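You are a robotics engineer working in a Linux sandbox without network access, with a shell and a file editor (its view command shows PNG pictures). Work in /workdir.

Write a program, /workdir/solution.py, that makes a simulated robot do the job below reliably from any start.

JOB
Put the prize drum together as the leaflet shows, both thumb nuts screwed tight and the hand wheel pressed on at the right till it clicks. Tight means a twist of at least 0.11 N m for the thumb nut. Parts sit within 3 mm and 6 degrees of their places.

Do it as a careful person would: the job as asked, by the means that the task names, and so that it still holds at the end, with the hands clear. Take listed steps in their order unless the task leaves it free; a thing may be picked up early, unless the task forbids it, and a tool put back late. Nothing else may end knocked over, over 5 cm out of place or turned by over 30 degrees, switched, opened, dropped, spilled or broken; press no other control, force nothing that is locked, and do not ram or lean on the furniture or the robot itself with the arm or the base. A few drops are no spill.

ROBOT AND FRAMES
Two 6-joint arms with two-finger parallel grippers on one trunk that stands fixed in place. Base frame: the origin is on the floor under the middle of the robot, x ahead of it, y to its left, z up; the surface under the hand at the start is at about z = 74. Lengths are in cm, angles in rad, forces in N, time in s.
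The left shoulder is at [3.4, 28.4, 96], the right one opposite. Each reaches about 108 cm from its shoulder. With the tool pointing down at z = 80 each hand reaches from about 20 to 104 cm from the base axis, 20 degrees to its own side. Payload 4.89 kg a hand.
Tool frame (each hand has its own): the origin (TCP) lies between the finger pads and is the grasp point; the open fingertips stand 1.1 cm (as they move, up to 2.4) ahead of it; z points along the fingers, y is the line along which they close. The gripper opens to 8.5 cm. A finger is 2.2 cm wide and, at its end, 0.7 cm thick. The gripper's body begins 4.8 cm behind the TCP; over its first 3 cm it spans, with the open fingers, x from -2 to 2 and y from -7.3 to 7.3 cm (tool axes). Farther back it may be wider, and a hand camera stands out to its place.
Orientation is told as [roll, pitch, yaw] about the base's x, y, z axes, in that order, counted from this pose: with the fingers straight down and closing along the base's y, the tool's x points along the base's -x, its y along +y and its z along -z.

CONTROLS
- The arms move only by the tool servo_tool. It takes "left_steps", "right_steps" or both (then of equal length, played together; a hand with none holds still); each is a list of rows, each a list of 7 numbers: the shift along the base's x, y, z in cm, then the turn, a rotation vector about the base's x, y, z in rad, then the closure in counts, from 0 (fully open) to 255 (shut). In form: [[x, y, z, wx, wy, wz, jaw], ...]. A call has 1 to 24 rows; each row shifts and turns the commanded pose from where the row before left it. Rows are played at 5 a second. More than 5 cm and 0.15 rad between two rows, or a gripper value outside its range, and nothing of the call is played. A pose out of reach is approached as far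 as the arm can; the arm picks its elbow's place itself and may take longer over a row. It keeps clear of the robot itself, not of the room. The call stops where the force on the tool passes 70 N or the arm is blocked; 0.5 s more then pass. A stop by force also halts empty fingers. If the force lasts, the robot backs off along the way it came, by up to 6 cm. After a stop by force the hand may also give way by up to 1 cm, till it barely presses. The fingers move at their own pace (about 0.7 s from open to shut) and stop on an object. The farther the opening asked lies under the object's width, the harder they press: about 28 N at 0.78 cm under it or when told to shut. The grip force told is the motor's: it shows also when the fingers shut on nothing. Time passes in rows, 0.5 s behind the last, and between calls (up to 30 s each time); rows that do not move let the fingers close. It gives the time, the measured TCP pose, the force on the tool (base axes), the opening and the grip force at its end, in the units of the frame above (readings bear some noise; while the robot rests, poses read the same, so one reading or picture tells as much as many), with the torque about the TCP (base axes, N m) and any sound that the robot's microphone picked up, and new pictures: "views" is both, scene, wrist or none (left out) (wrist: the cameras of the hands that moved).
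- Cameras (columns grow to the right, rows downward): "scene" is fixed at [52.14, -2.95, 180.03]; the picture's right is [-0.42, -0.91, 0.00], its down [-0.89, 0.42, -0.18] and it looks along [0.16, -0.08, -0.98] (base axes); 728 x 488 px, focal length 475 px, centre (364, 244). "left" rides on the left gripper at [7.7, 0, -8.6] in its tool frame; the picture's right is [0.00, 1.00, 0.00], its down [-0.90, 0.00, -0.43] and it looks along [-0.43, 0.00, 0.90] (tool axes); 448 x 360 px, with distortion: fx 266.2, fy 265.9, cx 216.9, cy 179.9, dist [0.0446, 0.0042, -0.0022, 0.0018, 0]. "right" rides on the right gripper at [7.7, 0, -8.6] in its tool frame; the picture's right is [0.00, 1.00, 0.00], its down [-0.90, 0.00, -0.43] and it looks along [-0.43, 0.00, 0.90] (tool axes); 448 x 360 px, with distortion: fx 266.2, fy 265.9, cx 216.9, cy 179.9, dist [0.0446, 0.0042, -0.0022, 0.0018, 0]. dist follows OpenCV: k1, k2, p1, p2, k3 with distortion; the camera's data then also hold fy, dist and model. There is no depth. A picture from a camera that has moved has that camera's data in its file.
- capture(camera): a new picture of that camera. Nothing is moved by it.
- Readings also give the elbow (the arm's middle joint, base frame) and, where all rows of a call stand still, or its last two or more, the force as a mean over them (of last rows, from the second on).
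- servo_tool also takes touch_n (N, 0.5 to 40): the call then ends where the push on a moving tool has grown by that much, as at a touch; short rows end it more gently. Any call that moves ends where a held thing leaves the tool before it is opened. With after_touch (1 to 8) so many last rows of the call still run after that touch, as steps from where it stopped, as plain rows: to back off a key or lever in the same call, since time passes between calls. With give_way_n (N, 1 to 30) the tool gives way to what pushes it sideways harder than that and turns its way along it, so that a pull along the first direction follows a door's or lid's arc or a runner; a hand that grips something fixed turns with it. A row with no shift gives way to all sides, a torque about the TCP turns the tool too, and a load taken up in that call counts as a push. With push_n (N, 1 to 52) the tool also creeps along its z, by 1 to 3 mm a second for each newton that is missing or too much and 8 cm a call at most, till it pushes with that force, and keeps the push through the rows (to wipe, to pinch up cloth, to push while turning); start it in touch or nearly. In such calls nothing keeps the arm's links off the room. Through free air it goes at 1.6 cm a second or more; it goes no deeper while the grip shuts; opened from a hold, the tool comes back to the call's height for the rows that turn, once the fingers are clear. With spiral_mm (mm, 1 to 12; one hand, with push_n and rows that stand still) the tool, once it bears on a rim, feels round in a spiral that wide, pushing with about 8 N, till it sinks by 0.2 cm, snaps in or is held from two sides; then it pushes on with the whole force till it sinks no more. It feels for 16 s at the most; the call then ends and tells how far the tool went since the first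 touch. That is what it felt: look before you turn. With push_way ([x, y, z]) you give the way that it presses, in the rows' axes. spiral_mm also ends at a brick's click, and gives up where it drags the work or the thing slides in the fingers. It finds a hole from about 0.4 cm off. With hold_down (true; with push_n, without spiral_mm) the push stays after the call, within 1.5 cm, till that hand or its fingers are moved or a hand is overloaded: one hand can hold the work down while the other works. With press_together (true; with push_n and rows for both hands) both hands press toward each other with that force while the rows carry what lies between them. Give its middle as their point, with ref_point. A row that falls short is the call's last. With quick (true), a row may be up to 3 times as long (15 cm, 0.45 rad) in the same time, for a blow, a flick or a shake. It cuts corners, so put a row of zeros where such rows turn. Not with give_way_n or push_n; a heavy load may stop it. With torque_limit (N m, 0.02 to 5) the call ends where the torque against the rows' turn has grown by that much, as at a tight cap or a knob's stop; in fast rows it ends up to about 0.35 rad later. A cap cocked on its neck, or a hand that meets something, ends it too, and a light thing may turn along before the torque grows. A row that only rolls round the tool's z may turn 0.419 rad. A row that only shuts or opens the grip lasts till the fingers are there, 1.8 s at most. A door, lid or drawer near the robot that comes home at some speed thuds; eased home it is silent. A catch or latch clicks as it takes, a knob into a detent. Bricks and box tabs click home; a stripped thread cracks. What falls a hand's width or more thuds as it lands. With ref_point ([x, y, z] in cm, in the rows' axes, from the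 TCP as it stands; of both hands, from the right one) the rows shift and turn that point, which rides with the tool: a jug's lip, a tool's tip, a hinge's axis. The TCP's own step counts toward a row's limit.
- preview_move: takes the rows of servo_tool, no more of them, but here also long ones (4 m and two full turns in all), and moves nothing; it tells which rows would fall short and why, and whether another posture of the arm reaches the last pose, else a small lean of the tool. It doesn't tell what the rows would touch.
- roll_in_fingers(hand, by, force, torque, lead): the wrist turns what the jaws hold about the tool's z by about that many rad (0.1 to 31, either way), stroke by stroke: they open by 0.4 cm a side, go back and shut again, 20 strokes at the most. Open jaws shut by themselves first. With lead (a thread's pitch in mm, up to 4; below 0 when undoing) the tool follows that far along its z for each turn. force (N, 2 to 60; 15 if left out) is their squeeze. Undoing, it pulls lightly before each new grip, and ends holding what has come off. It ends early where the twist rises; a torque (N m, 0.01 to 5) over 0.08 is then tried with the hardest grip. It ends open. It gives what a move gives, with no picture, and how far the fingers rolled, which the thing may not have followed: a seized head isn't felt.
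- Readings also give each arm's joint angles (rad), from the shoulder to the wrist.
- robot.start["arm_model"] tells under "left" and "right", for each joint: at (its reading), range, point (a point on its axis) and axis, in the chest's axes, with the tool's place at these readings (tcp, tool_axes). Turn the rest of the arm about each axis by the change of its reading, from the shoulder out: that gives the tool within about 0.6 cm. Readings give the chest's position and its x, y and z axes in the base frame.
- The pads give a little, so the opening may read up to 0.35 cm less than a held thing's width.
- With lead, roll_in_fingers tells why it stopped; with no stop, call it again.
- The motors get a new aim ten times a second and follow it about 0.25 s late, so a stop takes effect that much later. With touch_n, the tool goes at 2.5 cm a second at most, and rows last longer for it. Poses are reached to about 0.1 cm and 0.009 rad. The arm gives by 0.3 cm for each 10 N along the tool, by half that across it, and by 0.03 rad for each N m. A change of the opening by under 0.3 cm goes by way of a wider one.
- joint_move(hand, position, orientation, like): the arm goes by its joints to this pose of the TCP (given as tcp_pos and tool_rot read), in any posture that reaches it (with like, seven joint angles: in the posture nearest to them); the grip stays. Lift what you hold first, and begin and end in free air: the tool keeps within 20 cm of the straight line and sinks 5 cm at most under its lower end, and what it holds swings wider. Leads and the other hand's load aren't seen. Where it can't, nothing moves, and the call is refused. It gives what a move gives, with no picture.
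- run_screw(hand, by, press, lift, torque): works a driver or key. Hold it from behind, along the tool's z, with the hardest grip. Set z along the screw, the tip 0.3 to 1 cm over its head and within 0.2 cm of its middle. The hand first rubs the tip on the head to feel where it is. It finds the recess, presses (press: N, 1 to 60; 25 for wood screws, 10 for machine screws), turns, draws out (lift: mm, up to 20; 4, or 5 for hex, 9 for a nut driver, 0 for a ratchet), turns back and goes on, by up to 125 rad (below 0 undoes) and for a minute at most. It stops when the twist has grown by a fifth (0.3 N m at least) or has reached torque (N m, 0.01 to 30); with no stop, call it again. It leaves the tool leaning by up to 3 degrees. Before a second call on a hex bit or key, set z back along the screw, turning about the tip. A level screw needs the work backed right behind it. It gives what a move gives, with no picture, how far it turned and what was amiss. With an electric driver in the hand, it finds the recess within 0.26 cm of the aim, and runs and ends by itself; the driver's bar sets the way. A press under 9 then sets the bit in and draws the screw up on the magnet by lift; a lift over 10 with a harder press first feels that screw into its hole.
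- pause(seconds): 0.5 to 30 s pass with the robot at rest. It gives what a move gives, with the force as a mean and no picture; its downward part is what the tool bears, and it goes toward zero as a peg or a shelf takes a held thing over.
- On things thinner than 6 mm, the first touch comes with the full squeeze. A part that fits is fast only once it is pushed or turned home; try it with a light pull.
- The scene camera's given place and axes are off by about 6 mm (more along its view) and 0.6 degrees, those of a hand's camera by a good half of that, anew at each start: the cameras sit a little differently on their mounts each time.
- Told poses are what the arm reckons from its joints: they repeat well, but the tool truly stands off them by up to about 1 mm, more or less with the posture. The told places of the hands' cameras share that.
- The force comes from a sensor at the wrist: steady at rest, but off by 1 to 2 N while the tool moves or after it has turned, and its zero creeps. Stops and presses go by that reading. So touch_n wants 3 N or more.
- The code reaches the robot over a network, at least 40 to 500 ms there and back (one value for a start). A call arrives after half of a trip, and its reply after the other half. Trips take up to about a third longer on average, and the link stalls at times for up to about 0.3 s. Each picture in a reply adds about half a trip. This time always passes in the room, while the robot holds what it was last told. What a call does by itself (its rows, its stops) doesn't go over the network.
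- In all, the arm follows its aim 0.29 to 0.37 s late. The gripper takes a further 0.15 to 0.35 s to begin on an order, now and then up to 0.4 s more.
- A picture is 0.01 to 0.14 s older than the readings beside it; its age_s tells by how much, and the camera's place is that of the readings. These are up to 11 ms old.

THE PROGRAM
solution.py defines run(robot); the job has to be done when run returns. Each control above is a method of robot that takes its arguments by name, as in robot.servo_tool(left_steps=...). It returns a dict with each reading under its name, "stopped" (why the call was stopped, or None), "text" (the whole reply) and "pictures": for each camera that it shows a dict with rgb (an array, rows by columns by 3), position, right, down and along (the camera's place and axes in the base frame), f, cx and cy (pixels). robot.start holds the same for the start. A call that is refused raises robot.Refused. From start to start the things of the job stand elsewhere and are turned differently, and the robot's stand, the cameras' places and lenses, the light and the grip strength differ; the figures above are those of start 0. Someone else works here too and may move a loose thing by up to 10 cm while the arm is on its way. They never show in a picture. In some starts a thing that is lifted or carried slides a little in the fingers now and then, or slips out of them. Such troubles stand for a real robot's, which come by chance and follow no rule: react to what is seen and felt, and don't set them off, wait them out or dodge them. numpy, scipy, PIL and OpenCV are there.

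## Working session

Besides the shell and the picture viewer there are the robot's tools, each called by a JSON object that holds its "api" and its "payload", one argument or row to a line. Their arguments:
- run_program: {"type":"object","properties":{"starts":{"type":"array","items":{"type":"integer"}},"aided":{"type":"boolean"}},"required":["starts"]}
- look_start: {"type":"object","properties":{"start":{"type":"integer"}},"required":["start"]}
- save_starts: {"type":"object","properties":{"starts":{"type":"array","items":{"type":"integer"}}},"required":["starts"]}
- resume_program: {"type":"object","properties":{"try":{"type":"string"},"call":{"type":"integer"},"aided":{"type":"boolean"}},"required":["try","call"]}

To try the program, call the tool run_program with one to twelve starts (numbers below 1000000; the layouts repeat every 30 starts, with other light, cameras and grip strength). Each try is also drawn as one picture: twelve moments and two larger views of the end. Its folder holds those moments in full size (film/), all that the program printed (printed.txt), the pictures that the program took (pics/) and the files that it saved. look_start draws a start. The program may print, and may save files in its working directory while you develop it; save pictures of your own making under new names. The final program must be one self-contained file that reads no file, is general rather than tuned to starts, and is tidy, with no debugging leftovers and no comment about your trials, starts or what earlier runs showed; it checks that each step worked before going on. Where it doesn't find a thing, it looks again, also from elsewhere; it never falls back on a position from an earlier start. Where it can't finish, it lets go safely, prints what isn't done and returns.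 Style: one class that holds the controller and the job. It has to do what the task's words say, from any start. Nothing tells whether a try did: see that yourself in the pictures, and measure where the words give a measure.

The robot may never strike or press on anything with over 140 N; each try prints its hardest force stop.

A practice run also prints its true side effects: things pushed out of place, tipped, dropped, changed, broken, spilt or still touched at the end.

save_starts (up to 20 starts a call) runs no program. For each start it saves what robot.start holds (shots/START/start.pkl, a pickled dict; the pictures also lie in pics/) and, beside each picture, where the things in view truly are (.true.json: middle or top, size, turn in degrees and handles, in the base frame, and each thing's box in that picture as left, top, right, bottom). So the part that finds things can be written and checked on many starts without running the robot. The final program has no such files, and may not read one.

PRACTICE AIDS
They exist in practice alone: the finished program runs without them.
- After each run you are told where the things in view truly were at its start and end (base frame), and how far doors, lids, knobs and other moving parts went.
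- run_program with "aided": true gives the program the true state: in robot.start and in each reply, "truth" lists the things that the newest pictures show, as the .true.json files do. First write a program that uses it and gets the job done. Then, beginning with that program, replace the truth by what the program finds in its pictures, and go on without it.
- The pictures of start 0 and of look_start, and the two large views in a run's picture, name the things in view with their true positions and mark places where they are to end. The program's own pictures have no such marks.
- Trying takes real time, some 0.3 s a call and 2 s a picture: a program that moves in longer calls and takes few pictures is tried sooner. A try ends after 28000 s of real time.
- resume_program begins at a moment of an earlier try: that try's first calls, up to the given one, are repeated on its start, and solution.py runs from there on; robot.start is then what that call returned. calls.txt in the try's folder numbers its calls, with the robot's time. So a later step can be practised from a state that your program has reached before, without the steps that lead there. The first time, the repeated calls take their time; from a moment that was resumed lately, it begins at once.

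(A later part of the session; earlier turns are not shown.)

```bash
cd /workdir && sed -n 296,375p src/g_job.py
```

```text
                and np.linalg.norm(apply(seen["frame"] - goal, middle)) < 0.4
                and angle(seen["frame"][:3, 2], goal[:3, 2]) < 6 * DEG)

    def is_in_place(self, kind, place):
        """Goes to look whether a part sits at its place on the base."""
        view = self.look_down(apply(self.base()["frame"] @ place, KINDS[kind]["middle"] * Z), 28.0)
        return view is not None and self.sits(view, kind, place)

    # ------------------------------------------------------------------ planning

    def free_spots(self, kind, scenery):
        """Ways in which a part can be put down, well clear of other things, between the trays' middles."""
        ends = [thing["frame"][:2, 3] for thing in self.things if thing["kind"] in ("tray", "base")]
        points = np.array([[*(a + (b - a) * share), 0] for a, b in itertools.combinations_with_replacement(ends, 2)
                           for share in np.linspace(0, 1, 9)])
        points = (points[:, None] + grid(9, 3)).reshape(-1, 3)
        points[:, 2] = floor_under(points, self.known("tray"))
        points = points[np.argsort(-distances(points + 9 * Z, scenery), kind="stable")]
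        spots = []
        for rest in KINDS[kind]["rests"][:1 if kind == "drum" else -1]:
            corners = apply(resting(kind, rest, 0, 0, 0, 0), corners_of(MODELS[kind]["solids"]))
            size = np.clip(np.linalg.norm(corners[:, :2], axis=1).max() + 0.7, 3.5, 9)
            ring, chosen = np.vstack([circle(radius, 0.55, 24) for radius in np.arange(0, size, 0.5)]), []
            for point in points[distances(points[:, None] + ring, scenery).min(1) > 0.5]:
                if len(chosen) < 12 and all(np.linalg.norm(point - other) > 10 for other in chosen):
                    chosen.append(point)
            spots += [dict(kind=kind, model=MODELS[kind], frame=resting(kind, rest, *point, yaw * DEG))
                      for point in chosen for yaw in (range(0, 360, 30) if len(rest[2]) > 1 else [0])]
        return spots

    def plan(self, thing, goal):
        """The cheapest way to bring a part to its goal: its cost, the hand, the width held and the tool's pose.

        With them comes the spot where the part must be put down and taken anew, or None.
        """
        kind, scenery = thing["kind"], self.scenery(thing)
        taking, tools = grasp_costs(kind, thing["frame"], scenery)
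        for k, hand in enumerate(HANDS):
            taking[k] += (0.02 * np.linalg.norm(tools[..., :3, 3] - self.tool(hand)[:3, 3], axis=-1).clip(0, 40)
                          + 0.2 * unlike(tools, self.tool(hand)))
        for tool in self.failed_grasps:
            taking += 1 - unlike(tools, tool)
        direct = grasp_costs(kind, goal, scenery, resting_part=False)[0].min(2)
        onward, spots, by_spot = direct, [], None
        if (taking.min(2) + direct).min() > 7:
            spots = self.free_spots(kind, scenery)
        if spots:
            there = np.array([grasp_costs(kind, spot["frame"], scenery)[0].min(2) for spot in spots])
            for _ in range(2):
                by_spot = there + (there + onward).min((1, 2), keepdims=True) + 3
                onward = np.minimum(direct, by_spot.min(0))
        total = taking + onward[..., None]
        k, grasp, spin = np.unravel_index(total.argmin(), total.shape)
        spot = None if onward[k, grasp] == direct[k, grasp] else spots[by_spot[:, k, grasp].argmin()]
        return dict(cost=total.min(), thing=thing, hand=HANDS[k], width=GRASPS[kind][grasp][0],
                    tool=tools[grasp, spin], spot=spot)

    def placing(self, frame):
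        """The cost and the tool's pose for bringing the held part to this pose, or to one that looks the same."""
        hand = self.load["hand"]
        tools = frame @ SPINS[self.load["kind"]] @ inverse(self.load["held"])
        costs = (lean_cost(tools, False) + difficulty(hand, tools, self.load["width"] + SLACK, self.scenery())
                 + 0.2 * unlike(tools, self.tool(hand)))
        return costs.min(), tools[costs.argmin()]

    def placing_pose(self, frame):
        cost, tool = self.placing(frame)
        if cost >= BARRED:
            raise RuntimeError(f"the {self.load['kind']} cannot be put there as it is held")
        return tool

    def turning(self, nut):
        """The cost, the hand and the tool's pose for turning a nut that sits at this pose."""
        tools = nut @ SPINS["nut"] @ pose(2.7 * Z, DOWN)
        costs = np.array([sum(difficulty(hand, tools @ flat(0, 0, 0, roll), NUT_WIDTH + SLACK, self.scenery())
                              for roll in (0, 1.3, 2.6)) + 0.2 * unlike(tools, self.tool(hand))
                          + 0.05 * np.linalg.norm(self.tool(hand)[:3, 3] - nut[:3, 3]) for hand in HANDS])
        k, spin = np.unravel_index(costs.argmin(), costs.shape)
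        return costs.min(), HANDS[k], tools[spin]
```

```bash
cd /workdir && cat src/a_head.py src/b_shapes.py src/c_parts.py
```

```text
"""Puts the prize drum together as its leaflet shows.

Lengths are in cm and angles in rad.  A pose is a 4 x 4 matrix in the robot's base frame.
"""
import itertools
import math

import cv2
import numpy as np
from scipy.optimize import linprog
from scipy.spatial.transform import Rotation

X, Y, Z = np.eye(3)
DEG = math.pi / 180
TABLE = 74.0
FELT = TABLE + 0.8
HANDS = ("left", "right")


# ---------------------------------------------------------------------------- geometry

def unit(v):
    return v / np.maximum(np.linalg.norm(v, axis=-1, keepdims=True), 1e-12)


def turn(vector):
    return Rotation.from_rotvec(vector).as_matrix()


def turn_between(a, b):
    """The rotation vector that takes the axes a to the axes b."""
    return Rotation.from_matrix(b @ a.T).as_rotvec()


def angle(a, b):
    return math.acos(np.clip(unit(a) @ unit(b), -1, 1))


def pose(position=(0, 0, 0), axes=np.eye(3)):
    result = np.eye(4)
    result[:3, :3], result[:3, 3] = axes, position
    return result


def flat(x, y, z, yaw):
    return pose((x, y, z), turn(Z * yaw))


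def yaw_of(frame):
    return math.atan2(frame[1, 0], frame[0, 0])


def inverse(frame):
    return pose(-frame[:3, :3].T @ frame[:3, 3], frame[:3, :3].T)


def apply(frame, points):
    return np.asarray(points, float) @ frame[:3, :3].T + frame[:3, 3]


def shifted(frame, shift):
    return pose(frame[:3, 3] + shift, frame[:3, :3])


def turned(frame, vector, pivot):
    spin = turn(vector)
    return pose(pivot + spin @ (frame[:3, 3] - pivot), spin @ frame[:3, :3])


def along(direction, hint):
    """Axes whose z is the direction and whose x lies as near to the hint as it can."""
    z = unit(direction)
    y = unit(np.cross(z, hint))
    return np.stack([np.cross(y, z), y, z], 1)


# ---------------------------------------------------------------------------- shapes

def circle(radius, z, sides=32, x=0.0, y=0.0):
    a = (np.arange(sides) + 0.5) * 2 * math.pi / sides
    return np.stack([x + radius * np.cos(a), y + radius * np.sin(a), np.full(sides, z)], 1)


def oblong(wide, deep, z, x=0.0, y=0.0):
    return np.array([[x + i * wide / 2, y + j * deep / 2, z] for i, j in ((1, 1), (-1, 1), (-1, -1), (1, -1))])


def closed(ring):
    return np.vstack([ring, ring[:1]])


def solid(foot, top, colour=None, frame=np.eye(4), drawn=True):
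    """The convex body between two rings: its faces, and its edges with the two faces at each."""
    foot, top = apply(frame, foot), apply(frame, top)
    n, middle = len(foot), (foot + top).mean(0) / 2
    i, j = np.arange(n), np.roll(np.arange(n), -1)
    caps = [np.cross(ring[1] - ring[0], ring[2] - ring[0]) for ring in (foot, top)]
    normals = unit(np.vstack([np.cross(foot[j] - foot, top - foot), caps]))
    anchors = np.vstack([foot, foot[0], top[0]])
    normals *= np.sign(((anchors - middle) * normals).sum(1))[:, None]
    faces = np.stack([np.r_[i, i, i], np.r_[np.full(n, n), np.full(n, n + 1), np.roll(i, 1)]], 1)
    return dict(normals=normals, offsets=(normals * anchors).sum(1), faces=faces, colour=colour, drawn=drawn,
                starts=np.vstack([foot, top, foot]), ends=np.vstack([foot[j], top[j], top]),
                sharp=(normals[faces[:, 0]] * normals[faces[:, 1]]).sum(1) < 0.8,
                corners=np.vstack([foot, top]), middle=middle)


def block(wide, deep, z0, z1, x=0.0, y=0.0, **more):
    return solid(oblong(wide, deep, z0, x, y), oblong(wide, deep, z1, x, y), **more)


def lathe(profile, sides=32, **more):
    """The bodies that a list of (radius, height) sweeps round the z axis."""
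    return [solid(circle(r0, z0, sides), circle(r1, z1, sides), **more)
            for (r0, z0), (r1, z1) in zip(profile, profile[1:]) if z1 > z0]


def shape(solids=(), rims=(), lining=None):
    """A thing's model: convex bodies, and the rims of its hollows with the colour inside them."""
    return dict(solids=list(solids), rims=list(rims), lining=lining)


def corners_of(solids):
    return np.vstack([body["corners"] for body in solids])


def edge_points(solids, step):
    """Points on all edges of these bodies, about a step apart."""
    points = np.vstack([np.linspace(start, end, 2 + int(np.linalg.norm(end - start) / step))
                        for body in solids for start, end in zip(body["starts"], body["ends"])])
    return points[np.unique(np.round(points / step * 1.5), axis=0, return_index=True)[1]]


def with_part(model, part, frame):
    """A model with the bodies of another added at this pose."""
    bodies = [solid(*np.split(body["corners"], 2), body["colour"], frame, body["drawn"]) for body in part["solids"]]
    return dict(model, solids=model["solids"] + bodies)

# ---------------------------------------------------------------------------- the kit

BASE_TOP = 2.8
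SOCKETS = (np.array([6.8, 3.0, 0.8]), np.array([-6.8, 3.0, 0.8]))
RECESS = np.array([0.0, -5.2, 2.2])
AXLE = np.array([0.0, 3.0, 11.3])
RACK_HOLES = (4.5 * X, -4.5 * X)
STUD_TOP = 12.28
NUT_WIDTH = 2.7
LONG_END, SHORT_END, SLEEVE_END = 10.38, 8.13, 5.87


def half_stud(side):
    a = np.linspace(0.59, math.pi - 0.59, 6)
    ring = np.stack([0.79 * np.cos(a), side * 0.79 * np.sin(a), np.zeros(6)], 1)
    return solid(ring + 11.24 * Z, ring + STUD_TOP * Z, "yellow")


SHAFT = (lathe([(0.63, -SLEEVE_END), (0.63, -2.5)], 16, colour="yellow")
         + lathe([(0.63, 2.5), (0.63, SLEEVE_END)], 16, colour="yellow")
         + lathe([(0.39, -SHORT_END), (0.39, -SLEEVE_END)], 16)
         + lathe([(0.39, SLEEVE_END), (0.39, LONG_END)], 16))
MODELS = dict(
    leaflet=shape([solid(oblong(42, 0.3, 0, 0, -9.5), oblong(42, 0.3, 26.5, 0, 5.5), "white"),
                   solid(oblong(42, 19, 0), oblong(42, 2, 26, 0, 6.3), drawn=False)]),
    tray=shape([block(25, 26, 0, 0.8, drawn=False)]
               + [block(0.5, 26, 0, 1.4, side * 12.25, 0, drawn=False) for side in (1, -1)]
               + [block(25, 0.5, 0, 1.4, 0, side * 12.75, drawn=False) for side in (1, -1)],
               [closed(oblong(24, 25, 1.4))], "green"),
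    rack=shape([block(15, 5, 0, 1.6, colour="timber")]),
    base=shape([block(19.9, 16.9, 0, BASE_TOP, colour="timber")],
               [closed(oblong(1.66, 2.26, BASE_TOP, *socket[:2])) for socket in SOCKETS]
               + [closed(circle(2.35, BASE_TOP, 24, *RECESS[:2]))]),
    dish=shape(lathe([(2.13, 0), (2.71, 2.25)], colour="white")),
    post=shape([block(1.6, 2.2, 0, 10.1, colour="timber"), half_stud(1), half_stud(-1)]
               + [block(1.6, 0.66, 10.1, 11.24, 0, side * 0.77, colour="timber") for side in (1, -1)]),
    drum=shape(lathe([(5.0, -2.5), (5.19, -2.3), (5.19, 2.3), (5.0, 2.5)], 8, colour="red") + SHAFT),
    nut=shape(lathe([(1.325, 0), (1.325, 1.72)], colour="yellow"), [closed(circle(0.8, 0, 16))]),
    wheel=shape(lathe([(0.96, 0), (0.96, 1.4), (1.8, 1.4), (2.09, 1.65), (2.09, 2.6), (1.8, 2.92)], colour="blue")))

# Once mounted, the drum spins freely: its body is then only something in the way, with no known outline.
MOUNTED = dict(MODELS, drum=shape(lathe([(5.2, -2.5), (5.2, 2.5)], 16, drawn=False) + SHAFT))

# For each kind of thing: how many there are; the colour, radius and height of the patch that it shows from above;
# how far from that patch to search for it; the middle of its body; and the ways it can rest, the usual one first
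# (a tilt in degrees about its x and y, and the yaws that look different).
KINDS = dict(
    leaflet=dict(count=1, colour="white", radius=12, height=8, search=22, middle=0,
                 rests=[(0, 0, range(-138, -41, 8))]),
    tray=dict(count=2, colour="green", radius=11, height=1, search=6, middle=0, rests=[(0, 0, range(-135, -44, 6))]),
    base=dict(count=1, colour="timber", radius=8, height=2.9, search=5, middle=0, rests=[(0, 0, range(0, 360, 6))]),
    rack=dict(count=1, colour="timber", radius=3.5, height=1.6, search=6, middle=0, rests=[(0, 0, range(0, 180, 6))]),
    post=dict(count=2, colour="timber", radius=1.5, height=1.5, search=4, middle=6.0,
              rests=[(0, 0, range(0, 180, 10)), (90, 0, range(0, 360, 8)), (0, 90, range(0, 360, 8))]),
    drum=dict(count=1, colour="red", radius=3.5, height=7, search=3, middle=0,
              rests=[(90, 0, range(0, 360, 6)), (49, 0, range(0, 360, 10)), (122, 0, range(0, 360, 10))]),
    dish=dict(count=1, colour="white", radius=2.5, height=2, search=2, middle=1.1,
              rests=[(0, 0, [0]), (76, 0, range(0, 360, 20)), (180, 0, [0])]),
    wheel=dict(count=1, colour="blue", radius=2, height=2.2, search=2, middle=2.1,
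               rests=[(0, 0, [0]), (57, 0, range(0, 360, 20)), (90, 0, range(0, 360, 20)), (180, 0, [0])]),
    nut=dict(count=2, colour="yellow", radius=1.3, height=1.5, search=2, middle=0.9,
             rests=[(0, 0, [0]), (90, 0, range(0, 360, 20)), (180, 0, [0])]))
PARTS = ("post", "drum", "dish", "wheel", "nut")
SKINS = {kind: edge_points(MODELS[kind]["solids"], 0.4) for kind in PARTS}

# The leaflet's steps: a name, the kind of part, its pose on the base, the way out of that place, and how deep it goes.
NUT_RUN = 0.45
STEPS = [("the dish in the recess", "dish", pose(RECESS), Z, 0.6),
         ("the right post in its socket", "post", pose(SOCKETS[0]), Z, 2.0),
         ("the left post in its socket", "post", pose(SOCKETS[1]), Z, 2.0),
         ("the drum in the posts' slots", "drum", pose(AXLE, along(X, Y)), Z, 2.17),
         ("the right thumb nut screwed tight", "nut", pose(SOCKETS[0] + (11.25 + NUT_RUN) * Z), Z, 0.58),
         ("the left thumb nut screwed tight", "nut", pose(SOCKETS[1] + (11.25 + NUT_RUN) * Z), Z, 0.58),
         ("the hand wheel pressed on", "wheel", pose(AXLE + 9.0 * X, along(X, Y)), X, 1.4)]


def resting(kind, rest, x, y, floor, yaw):
    """The pose of a thing that rests on a floor with the middle of its body over x, y."""
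    axes = turn(Z * yaw) @ turn(np.array([rest[0], rest[1], 0]) * DEG)
    lowest = (corners_of(MODELS[kind]["solids"]) @ axes[2]).min()
    return pose((x - axes[0, 2] * KINDS[kind]["middle"], y - axes[1, 2] * KINDS[kind]["middle"], floor - lowest), axes)


def middle_of(thing):
    return apply(thing["frame"], KINDS[thing["kind"]]["middle"] * Z)


def floor_under(points, things):
    """The height of the table, a tray's felt or the base's top under these points."""
    height = np.full(np.shape(points)[:-1], TABLE)
    for thing in things:
        if thing["kind"] in ("tray", "base"):
            corner = thing["model"]["solids"][0]["corners"].max(0)
            inside = (np.abs(apply(inverse(thing["frame"]), points)[..., :2]) < corner[:2]).all(-1)
            height = np.where(inside, TABLE + corner[2], height)
    return height


def fingertip(width):
    """How far ahead of the TCP the fingers end at this opening."""
    return math.sqrt(5.715 ** 2 - (width / 2 - 0.6) ** 2) - 3.28


def pads(width):
    """The outline, in the tool frame, that the finger pads show against what lies beyond them."""
    path = np.array([[0.84, 0.6, 0], [0.84, 0, 0], [-1.1, 0, 0], [-1.1, 0, -3.73], [-1.1, 0.4, -3.73]])
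    path += [0.03, 0.495 * width + 0.015, fingertip(width) - 0.085]
    return shape([], [path, path * [1, -1, 1]])


def fingers(width):
    """Bodies, in the tool frame, that cover all that the hand's camera sees of the gripper."""
    tip, bodies = fingertip(width), []
    for side in (1, -1):
        bodies.append(solid(oblong(2.5, 2.3, tip - 3.9, 0, side * (width / 2 + 1.05)),
                            oblong(2.5, 1.0, tip + 0.1, 0, side * (width / 2 + 0.4))))
        bodies.append(solid(oblong(4.2, 6.0, -8.0, 0, side * 3.4),
                            oblong(4.2, 3.0, tip - 3.6, 0, side * (width / 2 + 1.3))))
    return bodies
```

```bash
cd /workdir && cat src/d_vision.py src/e_find.py
```

```text
# ---------------------------------------------------------------------------- pictures

def project(view, points):
    """Pixels of points in the base frame, and their depths."""
    local = apply(inverse(view["camera"]), points)
    depth = np.maximum(local[..., 2], 1e-3)
    x, y = local[..., 0] / depth, local[..., 1] / depth
    k1, k2, p1, p2, k3 = view["dist"]
    r2 = np.minimum(x * x + y * y, 4.0)
    gain = 1 + r2 * (k1 + r2 * (k2 + r2 * k3))
    bent = np.stack([x * gain + 2 * p1 * x * y + p2 * (r2 + 2 * x * x),
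                     y * gain + p1 * (r2 + 2 * y * y) + 2 * p2 * x * y], -1)
    return bent * view["focal"] + view["centre"], local[..., 2]


def framed(view, pixels, margin):
    height, width = view["rgb"].shape[:2]
    return ((pixels >= margin) & (pixels <= np.array([width, height]) - 1 - margin)).all(-1)


def sample(image, pixels):
    pixels = pixels.astype(np.float32)
    return cv2.remap(image, pixels[..., 0], pixels[..., 1], cv2.INTER_LINEAR, borderMode=cv2.BORDER_REPLICATE)


def hidden(eye, points, frame, solids):
    """Which points the bodies at this pose hide from the eye."""
    back = inverse(frame)
    eye, points = apply(back, eye), apply(back, points)
    result = np.zeros(len(points), bool)
    for body in solids:
        start = body["normals"] @ eye - body["offsets"] + 0.012
        slope = (points - eye) @ body["normals"].T
        cross = -start / np.where(np.abs(slope) < 1e-9, 1e-9, slope)
        enters = np.where(slope < 0, cross, 0).max(1)
        leaves = np.where(slope >= 0, cross, 1).min(1)
        result |= enters < np.minimum(leaves, 1)
    return result


def outline(view, model, frame, screens=(), step=3.0):
    """Points on the edges of a thing that this view shows, with their pixels and outward normals."""
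    eye = view["camera"][:3, 3]
    local = apply(inverse(frame), eye)
    starts, ends, inner, colours = [], [], [], []
    for body in model["solids"]:
        facing = (body["normals"] @ local > body["offsets"])[body["faces"]]
        rim = facing[:, 0] != facing[:, 1]
        keep = (rim | (facing.all(1) & body["sharp"])) & body["drawn"]
        starts.append(body["starts"][keep])
        ends.append(body["ends"][keep])
        inner.append(np.tile(body["middle"], (keep.sum(), 1)))
        colours += [body["colour"] if outer else None for outer in rim[keep]]
    for path in model["rims"]:
        starts.append(path[:-1])
        ends.append(path[1:])
        inner.append(np.tile(path.mean(0), (len(path) - 1, 1)))
        colours += [model["lining"]] * (len(path) - 1)
    starts, ends, inner = (apply(frame, np.vstack(v)) for v in (starts, ends, inner))
    length = np.linalg.norm(project(view, starts)[0] - project(view, ends)[0], axis=1)
    count = np.clip(np.round(length / step), 1, 60).astype(int)
    edge = np.repeat(np.arange(len(count)), count)
    share = (np.arange(len(edge)) - np.repeat(np.cumsum(count) - count, count) + 0.5) / count[edge]
    way = (ends - starts)[edge]
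    points = starts[edge] + way * share[:, None]
    pixels, depth = project(view, points)
    tangent = unit(project(view, points + 0.01 * unit(way))[0] - pixels)
    normals = tangent[:, ::-1] * [1, -1]
    normals *= np.sign(((pixels - project(view, inner[edge])[0]) * normals).sum(1, keepdims=True) + 1e-9)
    keep = framed(view, pixels, 3) & (depth > 2)
    for place, solids in [(frame, model["solids"]), *view["screens"], *screens]:
        keep[keep] = ~hidden(eye, points[keep], place, solids)
    points, pixels, normals = points[keep], pixels[keep], normals[keep]
    pull = np.stack([((project(view, points + 0.01 * axis)[0] - pixels) * normals).sum(1) / 0.01
                     for axis in (X, Y, Z)], 1)
    return dict(points=points, pixels=pixels, normals=normals, pull=pull, edge=edge[keep], share=share[keep],
                weights=np.minimum(length / count / step, 1)[edge][keep],
                colours=np.array(colours, object)[edge][keep])


def edge_profiles(view, line, reach):
    """How much of an edge the picture shows at each half pixel along the normals of an outline."""
    offsets = np.arange(-round(2 * reach) - 4, round(2 * reach) + 5) / 2
    across = line["pixels"][:, None] + line["normals"][:, None] * offsets[None, :, None]
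    side = (line["normals"][:, ::-1] * [1, -1])[:, None]
    rgb = sum(sample(view["rgb"], across + side * s) for s in (-1, 0, 1)) / 3
    slope = rgb[:, 2:] - rgb[:, :-2]
    grey = slope.mean(2, keepdims=True)
    size = np.sqrt(grey[..., 0] ** 2 + 4 * ((slope - grey) ** 2).sum(2))
    light = cv2.blur(rgb.mean(2), (13, 1))[:, 1:-1] + 15
    return size[:, 3:-3], (size / light)[:, 3:-3], across[:, 4:-4]


def nearest_edges(view, line, reach):
    """For each point of an outline, how far outward the picture's edge lies, and how clear it is."""
    size, contrast, _ = edge_profiles(view, line, reach + 1)
    offsets = (np.arange(size.shape[1]) - size.shape[1] // 2) / 2
    peak = np.zeros(size.shape, bool)
    peak[:, 2:-2] = (size[:, 2:-2] >= size[:, 1:-3]) & (size[:, 2:-2] > size[:, 3:-1])
    merit = peak * contrast / (contrast + 0.12) * np.exp(-0.5 * (offsets / (0.6 * reach)) ** 2)
    row, best = np.arange(len(size)), np.clip(merit.argmax(1), 2, size.shape[1] - 3)
    before, at, after = (size[row, best + k] for k in (-2, 0, 2))
    fine = np.clip((before - after) / np.minimum(2 * (before - 2 * at + after), -1e-6), -0.5, 0.5)
    clear = np.clip((contrast[row, best] - 0.025) / 0.08, 0, 1) * (merit[row, best] > 0)
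    return offsets[best] + fine, clear


def rows_of(line, axes, pivot):
    """Pixels that an outline moves outward for shifts along, and turns about, these axes."""
    return np.hstack([line["pull"] @ axes, np.cross(line["points"] - pivot, line["pull"]) @ axes])


def moved(frame, step, axes, pivot):
    return shifted(turned(frame, axes @ step[3:], pivot), axes @ step[:3])


def fit(views, things, reaches=(3, 2, 1.5), mount=None):
    """Moves things till their outlines lie on the edges in the views.

    A thing may shift along and turn about its "axes" by about its "spread".  With the spread of a
    camera's mount, the views' camera is moved too and its correction is returned.
    """
    spread = np.concatenate([thing["spread"] for thing in things] + [np.zeros(6) if mount is None else mount])
    total, correction = np.zeros(len(spread)), np.eye(4)
    for reach in reaches:
        rows, misses, weights, owners = [], [], [], []
        for view, (k, thing) in itertools.product(views, enumerate(things)):
            others = [(other["frame"], other["model"]["solids"]) for other in things if other is not thing]
            line = outline(view, thing["model"], thing["frame"], others)
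            if len(line["pixels"]) == 0:
                continue
            miss, clear = nearest_edges(view, line, reach)
            row = np.zeros((len(miss), len(spread)))
            row[:, 6 * k:6 * k + 6] = rows_of(line, thing["axes"], apply(thing["frame"], thing["pivot"]))
            row[:, -6:] = -rows_of(line, view["camera"][:3, :3], view["camera"][:3, 3])
            rows.append(row * spread)
            misses.append(miss)
            weights.append(np.stack([line["weights"], clear], 1))
            owners.append(np.full(len(miss), k))
        if not rows:
            break
        rows, misses, owners = np.vstack(rows), np.concatenate(misses), np.concatenate(owners)
        length, clear = np.vstack(weights).T
        step = np.zeros(len(spread))
        for scale in np.geomspace(reach, 0.3 * reach, 5):
            weight = length * clear / (1 + ((misses - rows @ step) / scale) ** 2) ** 2
            step = np.linalg.solve(rows.T @ (rows * weight[:, None]) + np.eye(len(step)),
                                   rows.T @ (weight * misses) - total)
        total += step
        near = clear * (np.abs(misses - rows @ step) < 0.9)
        step *= spread
        for k, thing in enumerate(things):
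            pivot = apply(thing["frame"], thing["pivot"])
            thing["frame"] = moved(thing["frame"], step[6 * k:6 * k + 6], thing["axes"], pivot)
            thing["length"] = length[owners == k].sum()
            thing["support"] = (length * near)[owners == k].sum() / max(thing["length"], 1)
        change = pose(step[-6:-3], turn(step[-3:]))
        correction = correction @ change
        for view in views:
            view["camera"] = view["camera"] @ change
    return correction


def calibrate(views):
    """A hand camera's true place on its tool, from where the mean of these views shows the open finger pads."""
    view = dict(views[0], rgb=sum(view["rgb"] for view in views) / len(views), camera=CAMERA_MOUNT, screens=[])
    target = thing_of(pads(OPEN), np.eye(4), np.zeros(6))
    line = outline(view, target["model"], target["frame"])
    contrast = edge_profiles(view, line, 30)[1]
    contrast = cv2.blur(contrast / (contrast + 0.15), (5, 1))
    shifts = np.array(list(itertools.product(*[np.arange(-0.9, 0.91, 0.06)] * 2, np.arange(-1.35, 1.36, 0.15))))
    places = np.clip(np.round(60 - 2 * shifts @ (line["pull"] @ CAMERA_MOUNT[:3, :3]).T).astype(int), 0, 120)
    scores = contrast[np.arange(len(contrast)), places].mean(1) - 0.02 * (shifts ** 2).sum(1)
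    view["camera"] = CAMERA_MOUNT @ pose(shifts[scores.argmax()])
    fit([view], [target], (3, 2, 1.5, 1.5), np.array([1, 1, 1, 0.002, 0.002, 0.004]))
    return view["camera"]


def thing_of(model, frame, spread, axes=np.eye(3), pivot=(0, 0, 0)):
    return dict(model=model, frame=frame, spread=np.array(spread, float), axes=axes, pivot=pivot,
                support=0.0, length=0.0)


def ramp(value, low, high):
    return np.clip((value - low) / (high - low), 0, 1)


def chroma(rgb):
    logs = np.log(cv2.GaussianBlur(rgb, (0, 0), 0.8) + 6)
    return logs[..., 0] - logs[..., 1], logs[..., 1] - logs[..., 2]


def wood_cast(rgb):
    """The colour in which a camera shows the table's wood."""
    u, v = chroma(rgb)
    wood = (u > 0.03) & (u < 0.45) & (v > 0.15) & (v < 0.75) & (rgb.mean(2) > 50)
    return (np.median(u[wood]), np.median(v[wood])) if wood.sum() > 2000 else (0.15, 0.29)


def tints(rgb, cast):
    """How much each pixel looks like each of the kit's colours, from 0 to 1."""
    u, v = (channel - zero for channel, zero in zip(chroma(rgb), cast))
    light = rgb.mean(2) / np.percentile(rgb[::4, ::4].mean(2), 75)
    red, blue = ramp(u, 0.28, 0.45), ramp(-v, 0.48, 0.62)
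    yellow = ramp(v - 1.2 * np.maximum(u - 0.05, 0), 0.18, 0.35)
    green = ramp(0.8 * v - u, 0.08, 0.2) * ramp(-u, 0.12, 0.25)
    plain = (1 - red) * (1 - yellow) * (1 - green) * (1 - blue)
    maps = dict(red=red, blue=blue * ramp(-u, 0.1, 0.25), yellow=yellow, green=green,
                white=plain * ramp(-v, 0.08, 0.15) * ramp(light, 0.4, 0.7), timber=plain * ramp(u, 0.02, 0.09),
                ground=np.maximum(green, plain * ramp(v, -0.18, -0.1) * ramp(light, 0.15, 0.3)))
    return {name: image.astype(np.float32) for name, image in maps.items()}


def edge_field(rgb):
    """The picture's edges as vectors of up to unit length, at twice the angle of their normals."""
    smooth = cv2.GaussianBlur(rgb, (0, 0), 0.7)
    grey = smooth.mean(2, keepdims=True)
    image = np.dstack([grey, 2 * (smooth - grey)])
    dx, dy = cv2.Sobel(image, -1, 1, 0) / 8, cv2.Sobel(image, -1, 0, 1) / 8
    floor = (0.04 * (cv2.blur(grey, (7, 7)) + 15)) ** 2
    field = np.dstack([(dx * dx - dy * dy).sum(2), (2 * dx * dy).sum(2)])
    return field / ((dx * dx + dy * dy).sum(2) + floor)[..., None]


def evidence(maps, line, pixels, gap):
    """How much each point of an outline, at these pixels, has an edge, and its colour only on its inner side."""
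    nx, ny = line["normals"].T
    score = (sample(maps["edges"], pixels) * np.stack([nx * nx - ny * ny, 2 * nx * ny], 1)).sum(-1)
    for colour in set(line["colours"]) - {None}:
        own = line["colours"] == colour
        step = gap * line["normals"][own]
        score[:, own] += sample(maps[colour], pixels[:, own] - step) - sample(maps[colour], pixels[:, own] + step)
    return score * framed(maps, pixels, 1)


def search(view, model, frames, shifts, grain):
    """Tries a thing at the frames, each moved by each shift; gives (score, pose) for each frame, the best first."""
    blur = max(0.6 * grain * view["focal"][0] / np.linalg.norm(frames[0][:3, 3] - view["camera"][:3, 3]), 0.7)
    colours = {body["colour"] for body in model["solids"]} | {model["lining"]}
    maps = {name: cv2.GaussianBlur(view[name], (0, 0), blur) for name in colours - {None} | {"edges"}}
    maps.update(rgb=view["rgb"], edges=maps["edges"] * max(0.8 * blur, 1))
    found = []
    for frame in frames:
        line = outline(view, model, frame, step=max(3, 1.5 * blur))
        if len(line["points"]) > 3:
            pixels = project(view, line["points"] + shifts[:, None])[0]
            scores = evidence(maps, line, pixels, 1 + blur) @ line["weights"] / (line["weights"].sum() + 4)
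            found.append((scores.max(), shifted(frame, shifts[scores.argmax()])))
    return sorted(found, key=lambda entry: -entry[0])


def varied(found):
    """The poses that a search found, without those that are turned much like a better one."""
    frames = []
    for _, frame in found:
        if all(np.linalg.norm(frame[:3, :3] - other[:3, :3]) > 0.55 for other in frames):
            frames.append(frame)
    return frames


def grid(radius, grain, first=X, second=Y):
    steps = np.arange(-round(radius / grain), round(radius / grain) + 1) * grain
    return np.array([a * first + b * second for a in steps for b in steps if math.hypot(a, b) < radius + grain / 2])


def patches(view, kind, things):
    """Places among the things, the likeliest first, where the view shows a patch of a kind's colour and size."""
    size = KINDS[kind]
    points = np.stack(np.meshgrid(np.arange(30, 125, 0.5), np.arange(-80, 65, 0.5), 0, indexing="ij"), -1)[:, :, 0]
    points[..., 2] = floor_under(points, things) + size["height"]
    pixels, depth = project(view, points)
    seen = framed(view, pixels, 1) & (depth > 3)
    for place, solids in view["screens"]:
        seen[seen] = ~hidden(view["camera"][:3, 3], points[seen], place, solids)
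    colour, ground = (sample(view[name], pixels) * seen for name in (size["colour"], "ground"))

    def mean(image, radius):
        return cv2.blur(image, (2 * round(1.77 * radius) + 1,) * 2)

    wide = 1.3 * size["radius"] + 2
    score = (mean(colour, size["radius"]) - mean(colour, wide)) * ramp(mean(ground, wide), 0.1, 0.3)
    places = []
    while len(places) < 6 and score.max() > 0.1:
        places.append(points[np.unravel_index(score.argmax(), score.shape)])
        score[np.linalg.norm(points - places[-1], axis=2) < 1.8 * size["radius"]] = 0
    return places


def judge(view, thing):
    """Rates a fitted thing: its "match" is the mean evidence on its outline, its "merit" also grows with its length."""
    line = outline(view, thing["model"], thing["frame"])
    scores = evidence(view, line, line["pixels"][None], 2)[0] if len(line["points"]) else np.zeros(0)
    length, brass = line["weights"].sum(), (line["pixels"] - line["normals"])[line["colours"] == "yellow"]
    thing["match"] = scores @ line["weights"] / (length + 4)
    thing["merit"] = (thing["match"] + thing["support"] - 0.8) * math.sqrt(length)
    thing["shows_brass"] = len(brass) > 0 and sample(view["yellow"], brass[None]).mean() > 0.08
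    return thing


def convincing(thing, foreseen):
    """Whether a fitted thing is really there.  A post has nearly the table's colour: its outline and stud must tell."""
    if thing["kind"] != "post":
        return thing["match"] > 0.8 and thing["support"] > 0.45
    if foreseen and thing["frame"][2, 2] > 0.9:
        return thing["match"] > 0.33 and thing["support"] > 0.55
    return thing["match"] > 0.55 and thing["support"] > (0.72 if thing["shows_brass"] else 0.85)


def apart(place, things):
    return all(np.linalg.norm((place - middle_of(thing))[:2]) > 1.5 * KINDS[thing["kind"]]["radius"] for thing in things)


def settled(kind, frame, scenery):
    """A part's pose once it has sunk from this one as low as the table and the low things on it let it."""
    levels = np.arange(TABLE + 5, TABLE - 0.15, -0.1)
    for _ in range(2):
        points, middle = apply(frame, SKINS[kind]), apply(frame, KINDS[kind]["middle"] * Z)
        points = points[points[:, 2] < points[:, 2].min() + 5]
        floors = levels[(distances(points[:, None] * [1, 1, 0] + levels[:, None] * Z, scenery) <= 0).argmax(1)]
        plane = np.c_[np.ones(len(points)), (points - middle)[:, :2]]
        rise, a, b = linprog(X, -plane, points[:, 2] - floors, bounds=[(None, None), (-0.4, 0.4), (-0.4, 0.4)]).x
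        frame = shifted(turned(frame, np.arctan([b, -a, 0]), middle), rise * Z)
    return frame


def propped(view, thing):
    """A part that was fitted lying on a level floor, fitted anew as propped on what it overlaps; None if on nothing."""
    kind, frame, scenery = thing["kind"], thing["frame"], view["screens"]
    if thing["level"] and distances(apply(frame, SKINS[kind]) + 0.35 * Z, scenery).min() > 0:
        return None
    for grain in (0.3, 0.1):
        frame = settled(kind, frame, scenery)
        spins = [turned(frame, Z * yaw * grain / 4, apply(frame, thing["pivot"])) for yaw in range(-3, 4)]
        for _, frame in search(view, thing["model"], spins, grid(6 * grain, grain), grain)[:1]:
            thing = dict(thing, frame=frame, spread=np.array([1, 1, 0.2, 0.05, 0.05, 0.1]), rest=None)
    thing = dict(thing, frame=settled(kind, frame, scenery))
    fit([view], [thing])
    return judge(view, thing)


def recognise(view, kind, model, floors, place, radius, rests):
    """The thing of this kind that best fits the view, of those that could rest within the radius of the place."""
    grain = max(KINDS[kind]["radius"] / 10, radius / 8, 0.25)
    middle, things = KINDS[kind]["middle"] * Z, []
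    for rest, floor in itertools.product(rests, set(floor_under(place + grid(radius, radius / 2), floors))):
        frames = [resting(kind, rest, place[0], place[1], floor, yaw * DEG) for yaw in rest[2]]
        for frame in varied(search(view, model, frames, grid(radius, grain), grain))[:6]:
            spins = [turned(frame, Z * yaw * DEG, apply(frame, middle)) for yaw in (0, -2.5, 2.5)[:len(frames)]]
            for _, frame in search(view, model, spins, grid(grain, grain / 3), grain / 3)[:1]:
                thing = dict(thing_of(model, frame, (1, 1, 0.1, 0.01, 0.01, 0.1), pivot=middle),
                             kind=kind, rest=rest, seen_in=view["number"], close="tool" in view)
                fit([view], [thing])
                thing["level"] = floor_under(middle_of(thing), floors) == floor
                if share_shown(view, thing) > (0.1 if kind == "leaflet" else 0.55):
                    things.append(judge(view, thing))
    best = sorted(things, key=lambda thing: -thing["merit"])[:4 if kind in PARTS else 0]
    things = ([thing for thing in things if thing["level"]]
              + [propped(view, thing) for thing in best if kind != "post" or thing["rest"] is not rests[0]])
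    return max(filter(None, things), default=None,
               key=lambda thing: thing["merit"] + 0.3 * (thing["rest"] is rests[0]) - 0.3 * (thing["rest"] is None))


def refind(view, thing, frames, shifts, grain):
    """The thing fitted to the view from where it was, or shifted, or from a trial pose if that fits much better."""
    model, frame = thing["model"], thing["frame"]
    starts = ([(1.0, frame)] + [(0.9, start) for _, start in search(view, model, [frame], shifts, grain)]
              + [(0.78, start) for _, start in search(view, model, frames, shifts, grain)[:3]])
    fits = [dict(thing, frame=start, weight=weight) for weight, start in starts]
    for trial in fits:
        fit([view], [trial])
        step = np.array([apply(trial["frame"] - frame, thing["pivot"]),
                         turn_between(frame[:3, :3], trial["frame"][:3, :3])]) @ thing["axes"]
        judge(view, trial)["merit"] -= 0.1 * np.abs(step.ravel() / thing["spread"]).sum()
    return max(fits, key=lambda trial: trial["merit"] * trial["weight"])


def share_shown(view, thing):
    """How much of a thing lies in a view and is hidden by nothing else."""
    points = apply(thing["frame"], np.vstack([share * body["corners"] + (1 - share) * body["middle"]
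                                              for body in thing["model"]["solids"] for share in (0.4, 0.9)]))
    pixels, depth = project(view, points)
    seen = framed(view, pixels, 3) & (depth > 3)
    for place, solids in view["screens"]:
        seen[seen] = ~hidden(view["camera"][:3, 3], points[seen], place, solids)
    return seen.mean()
```

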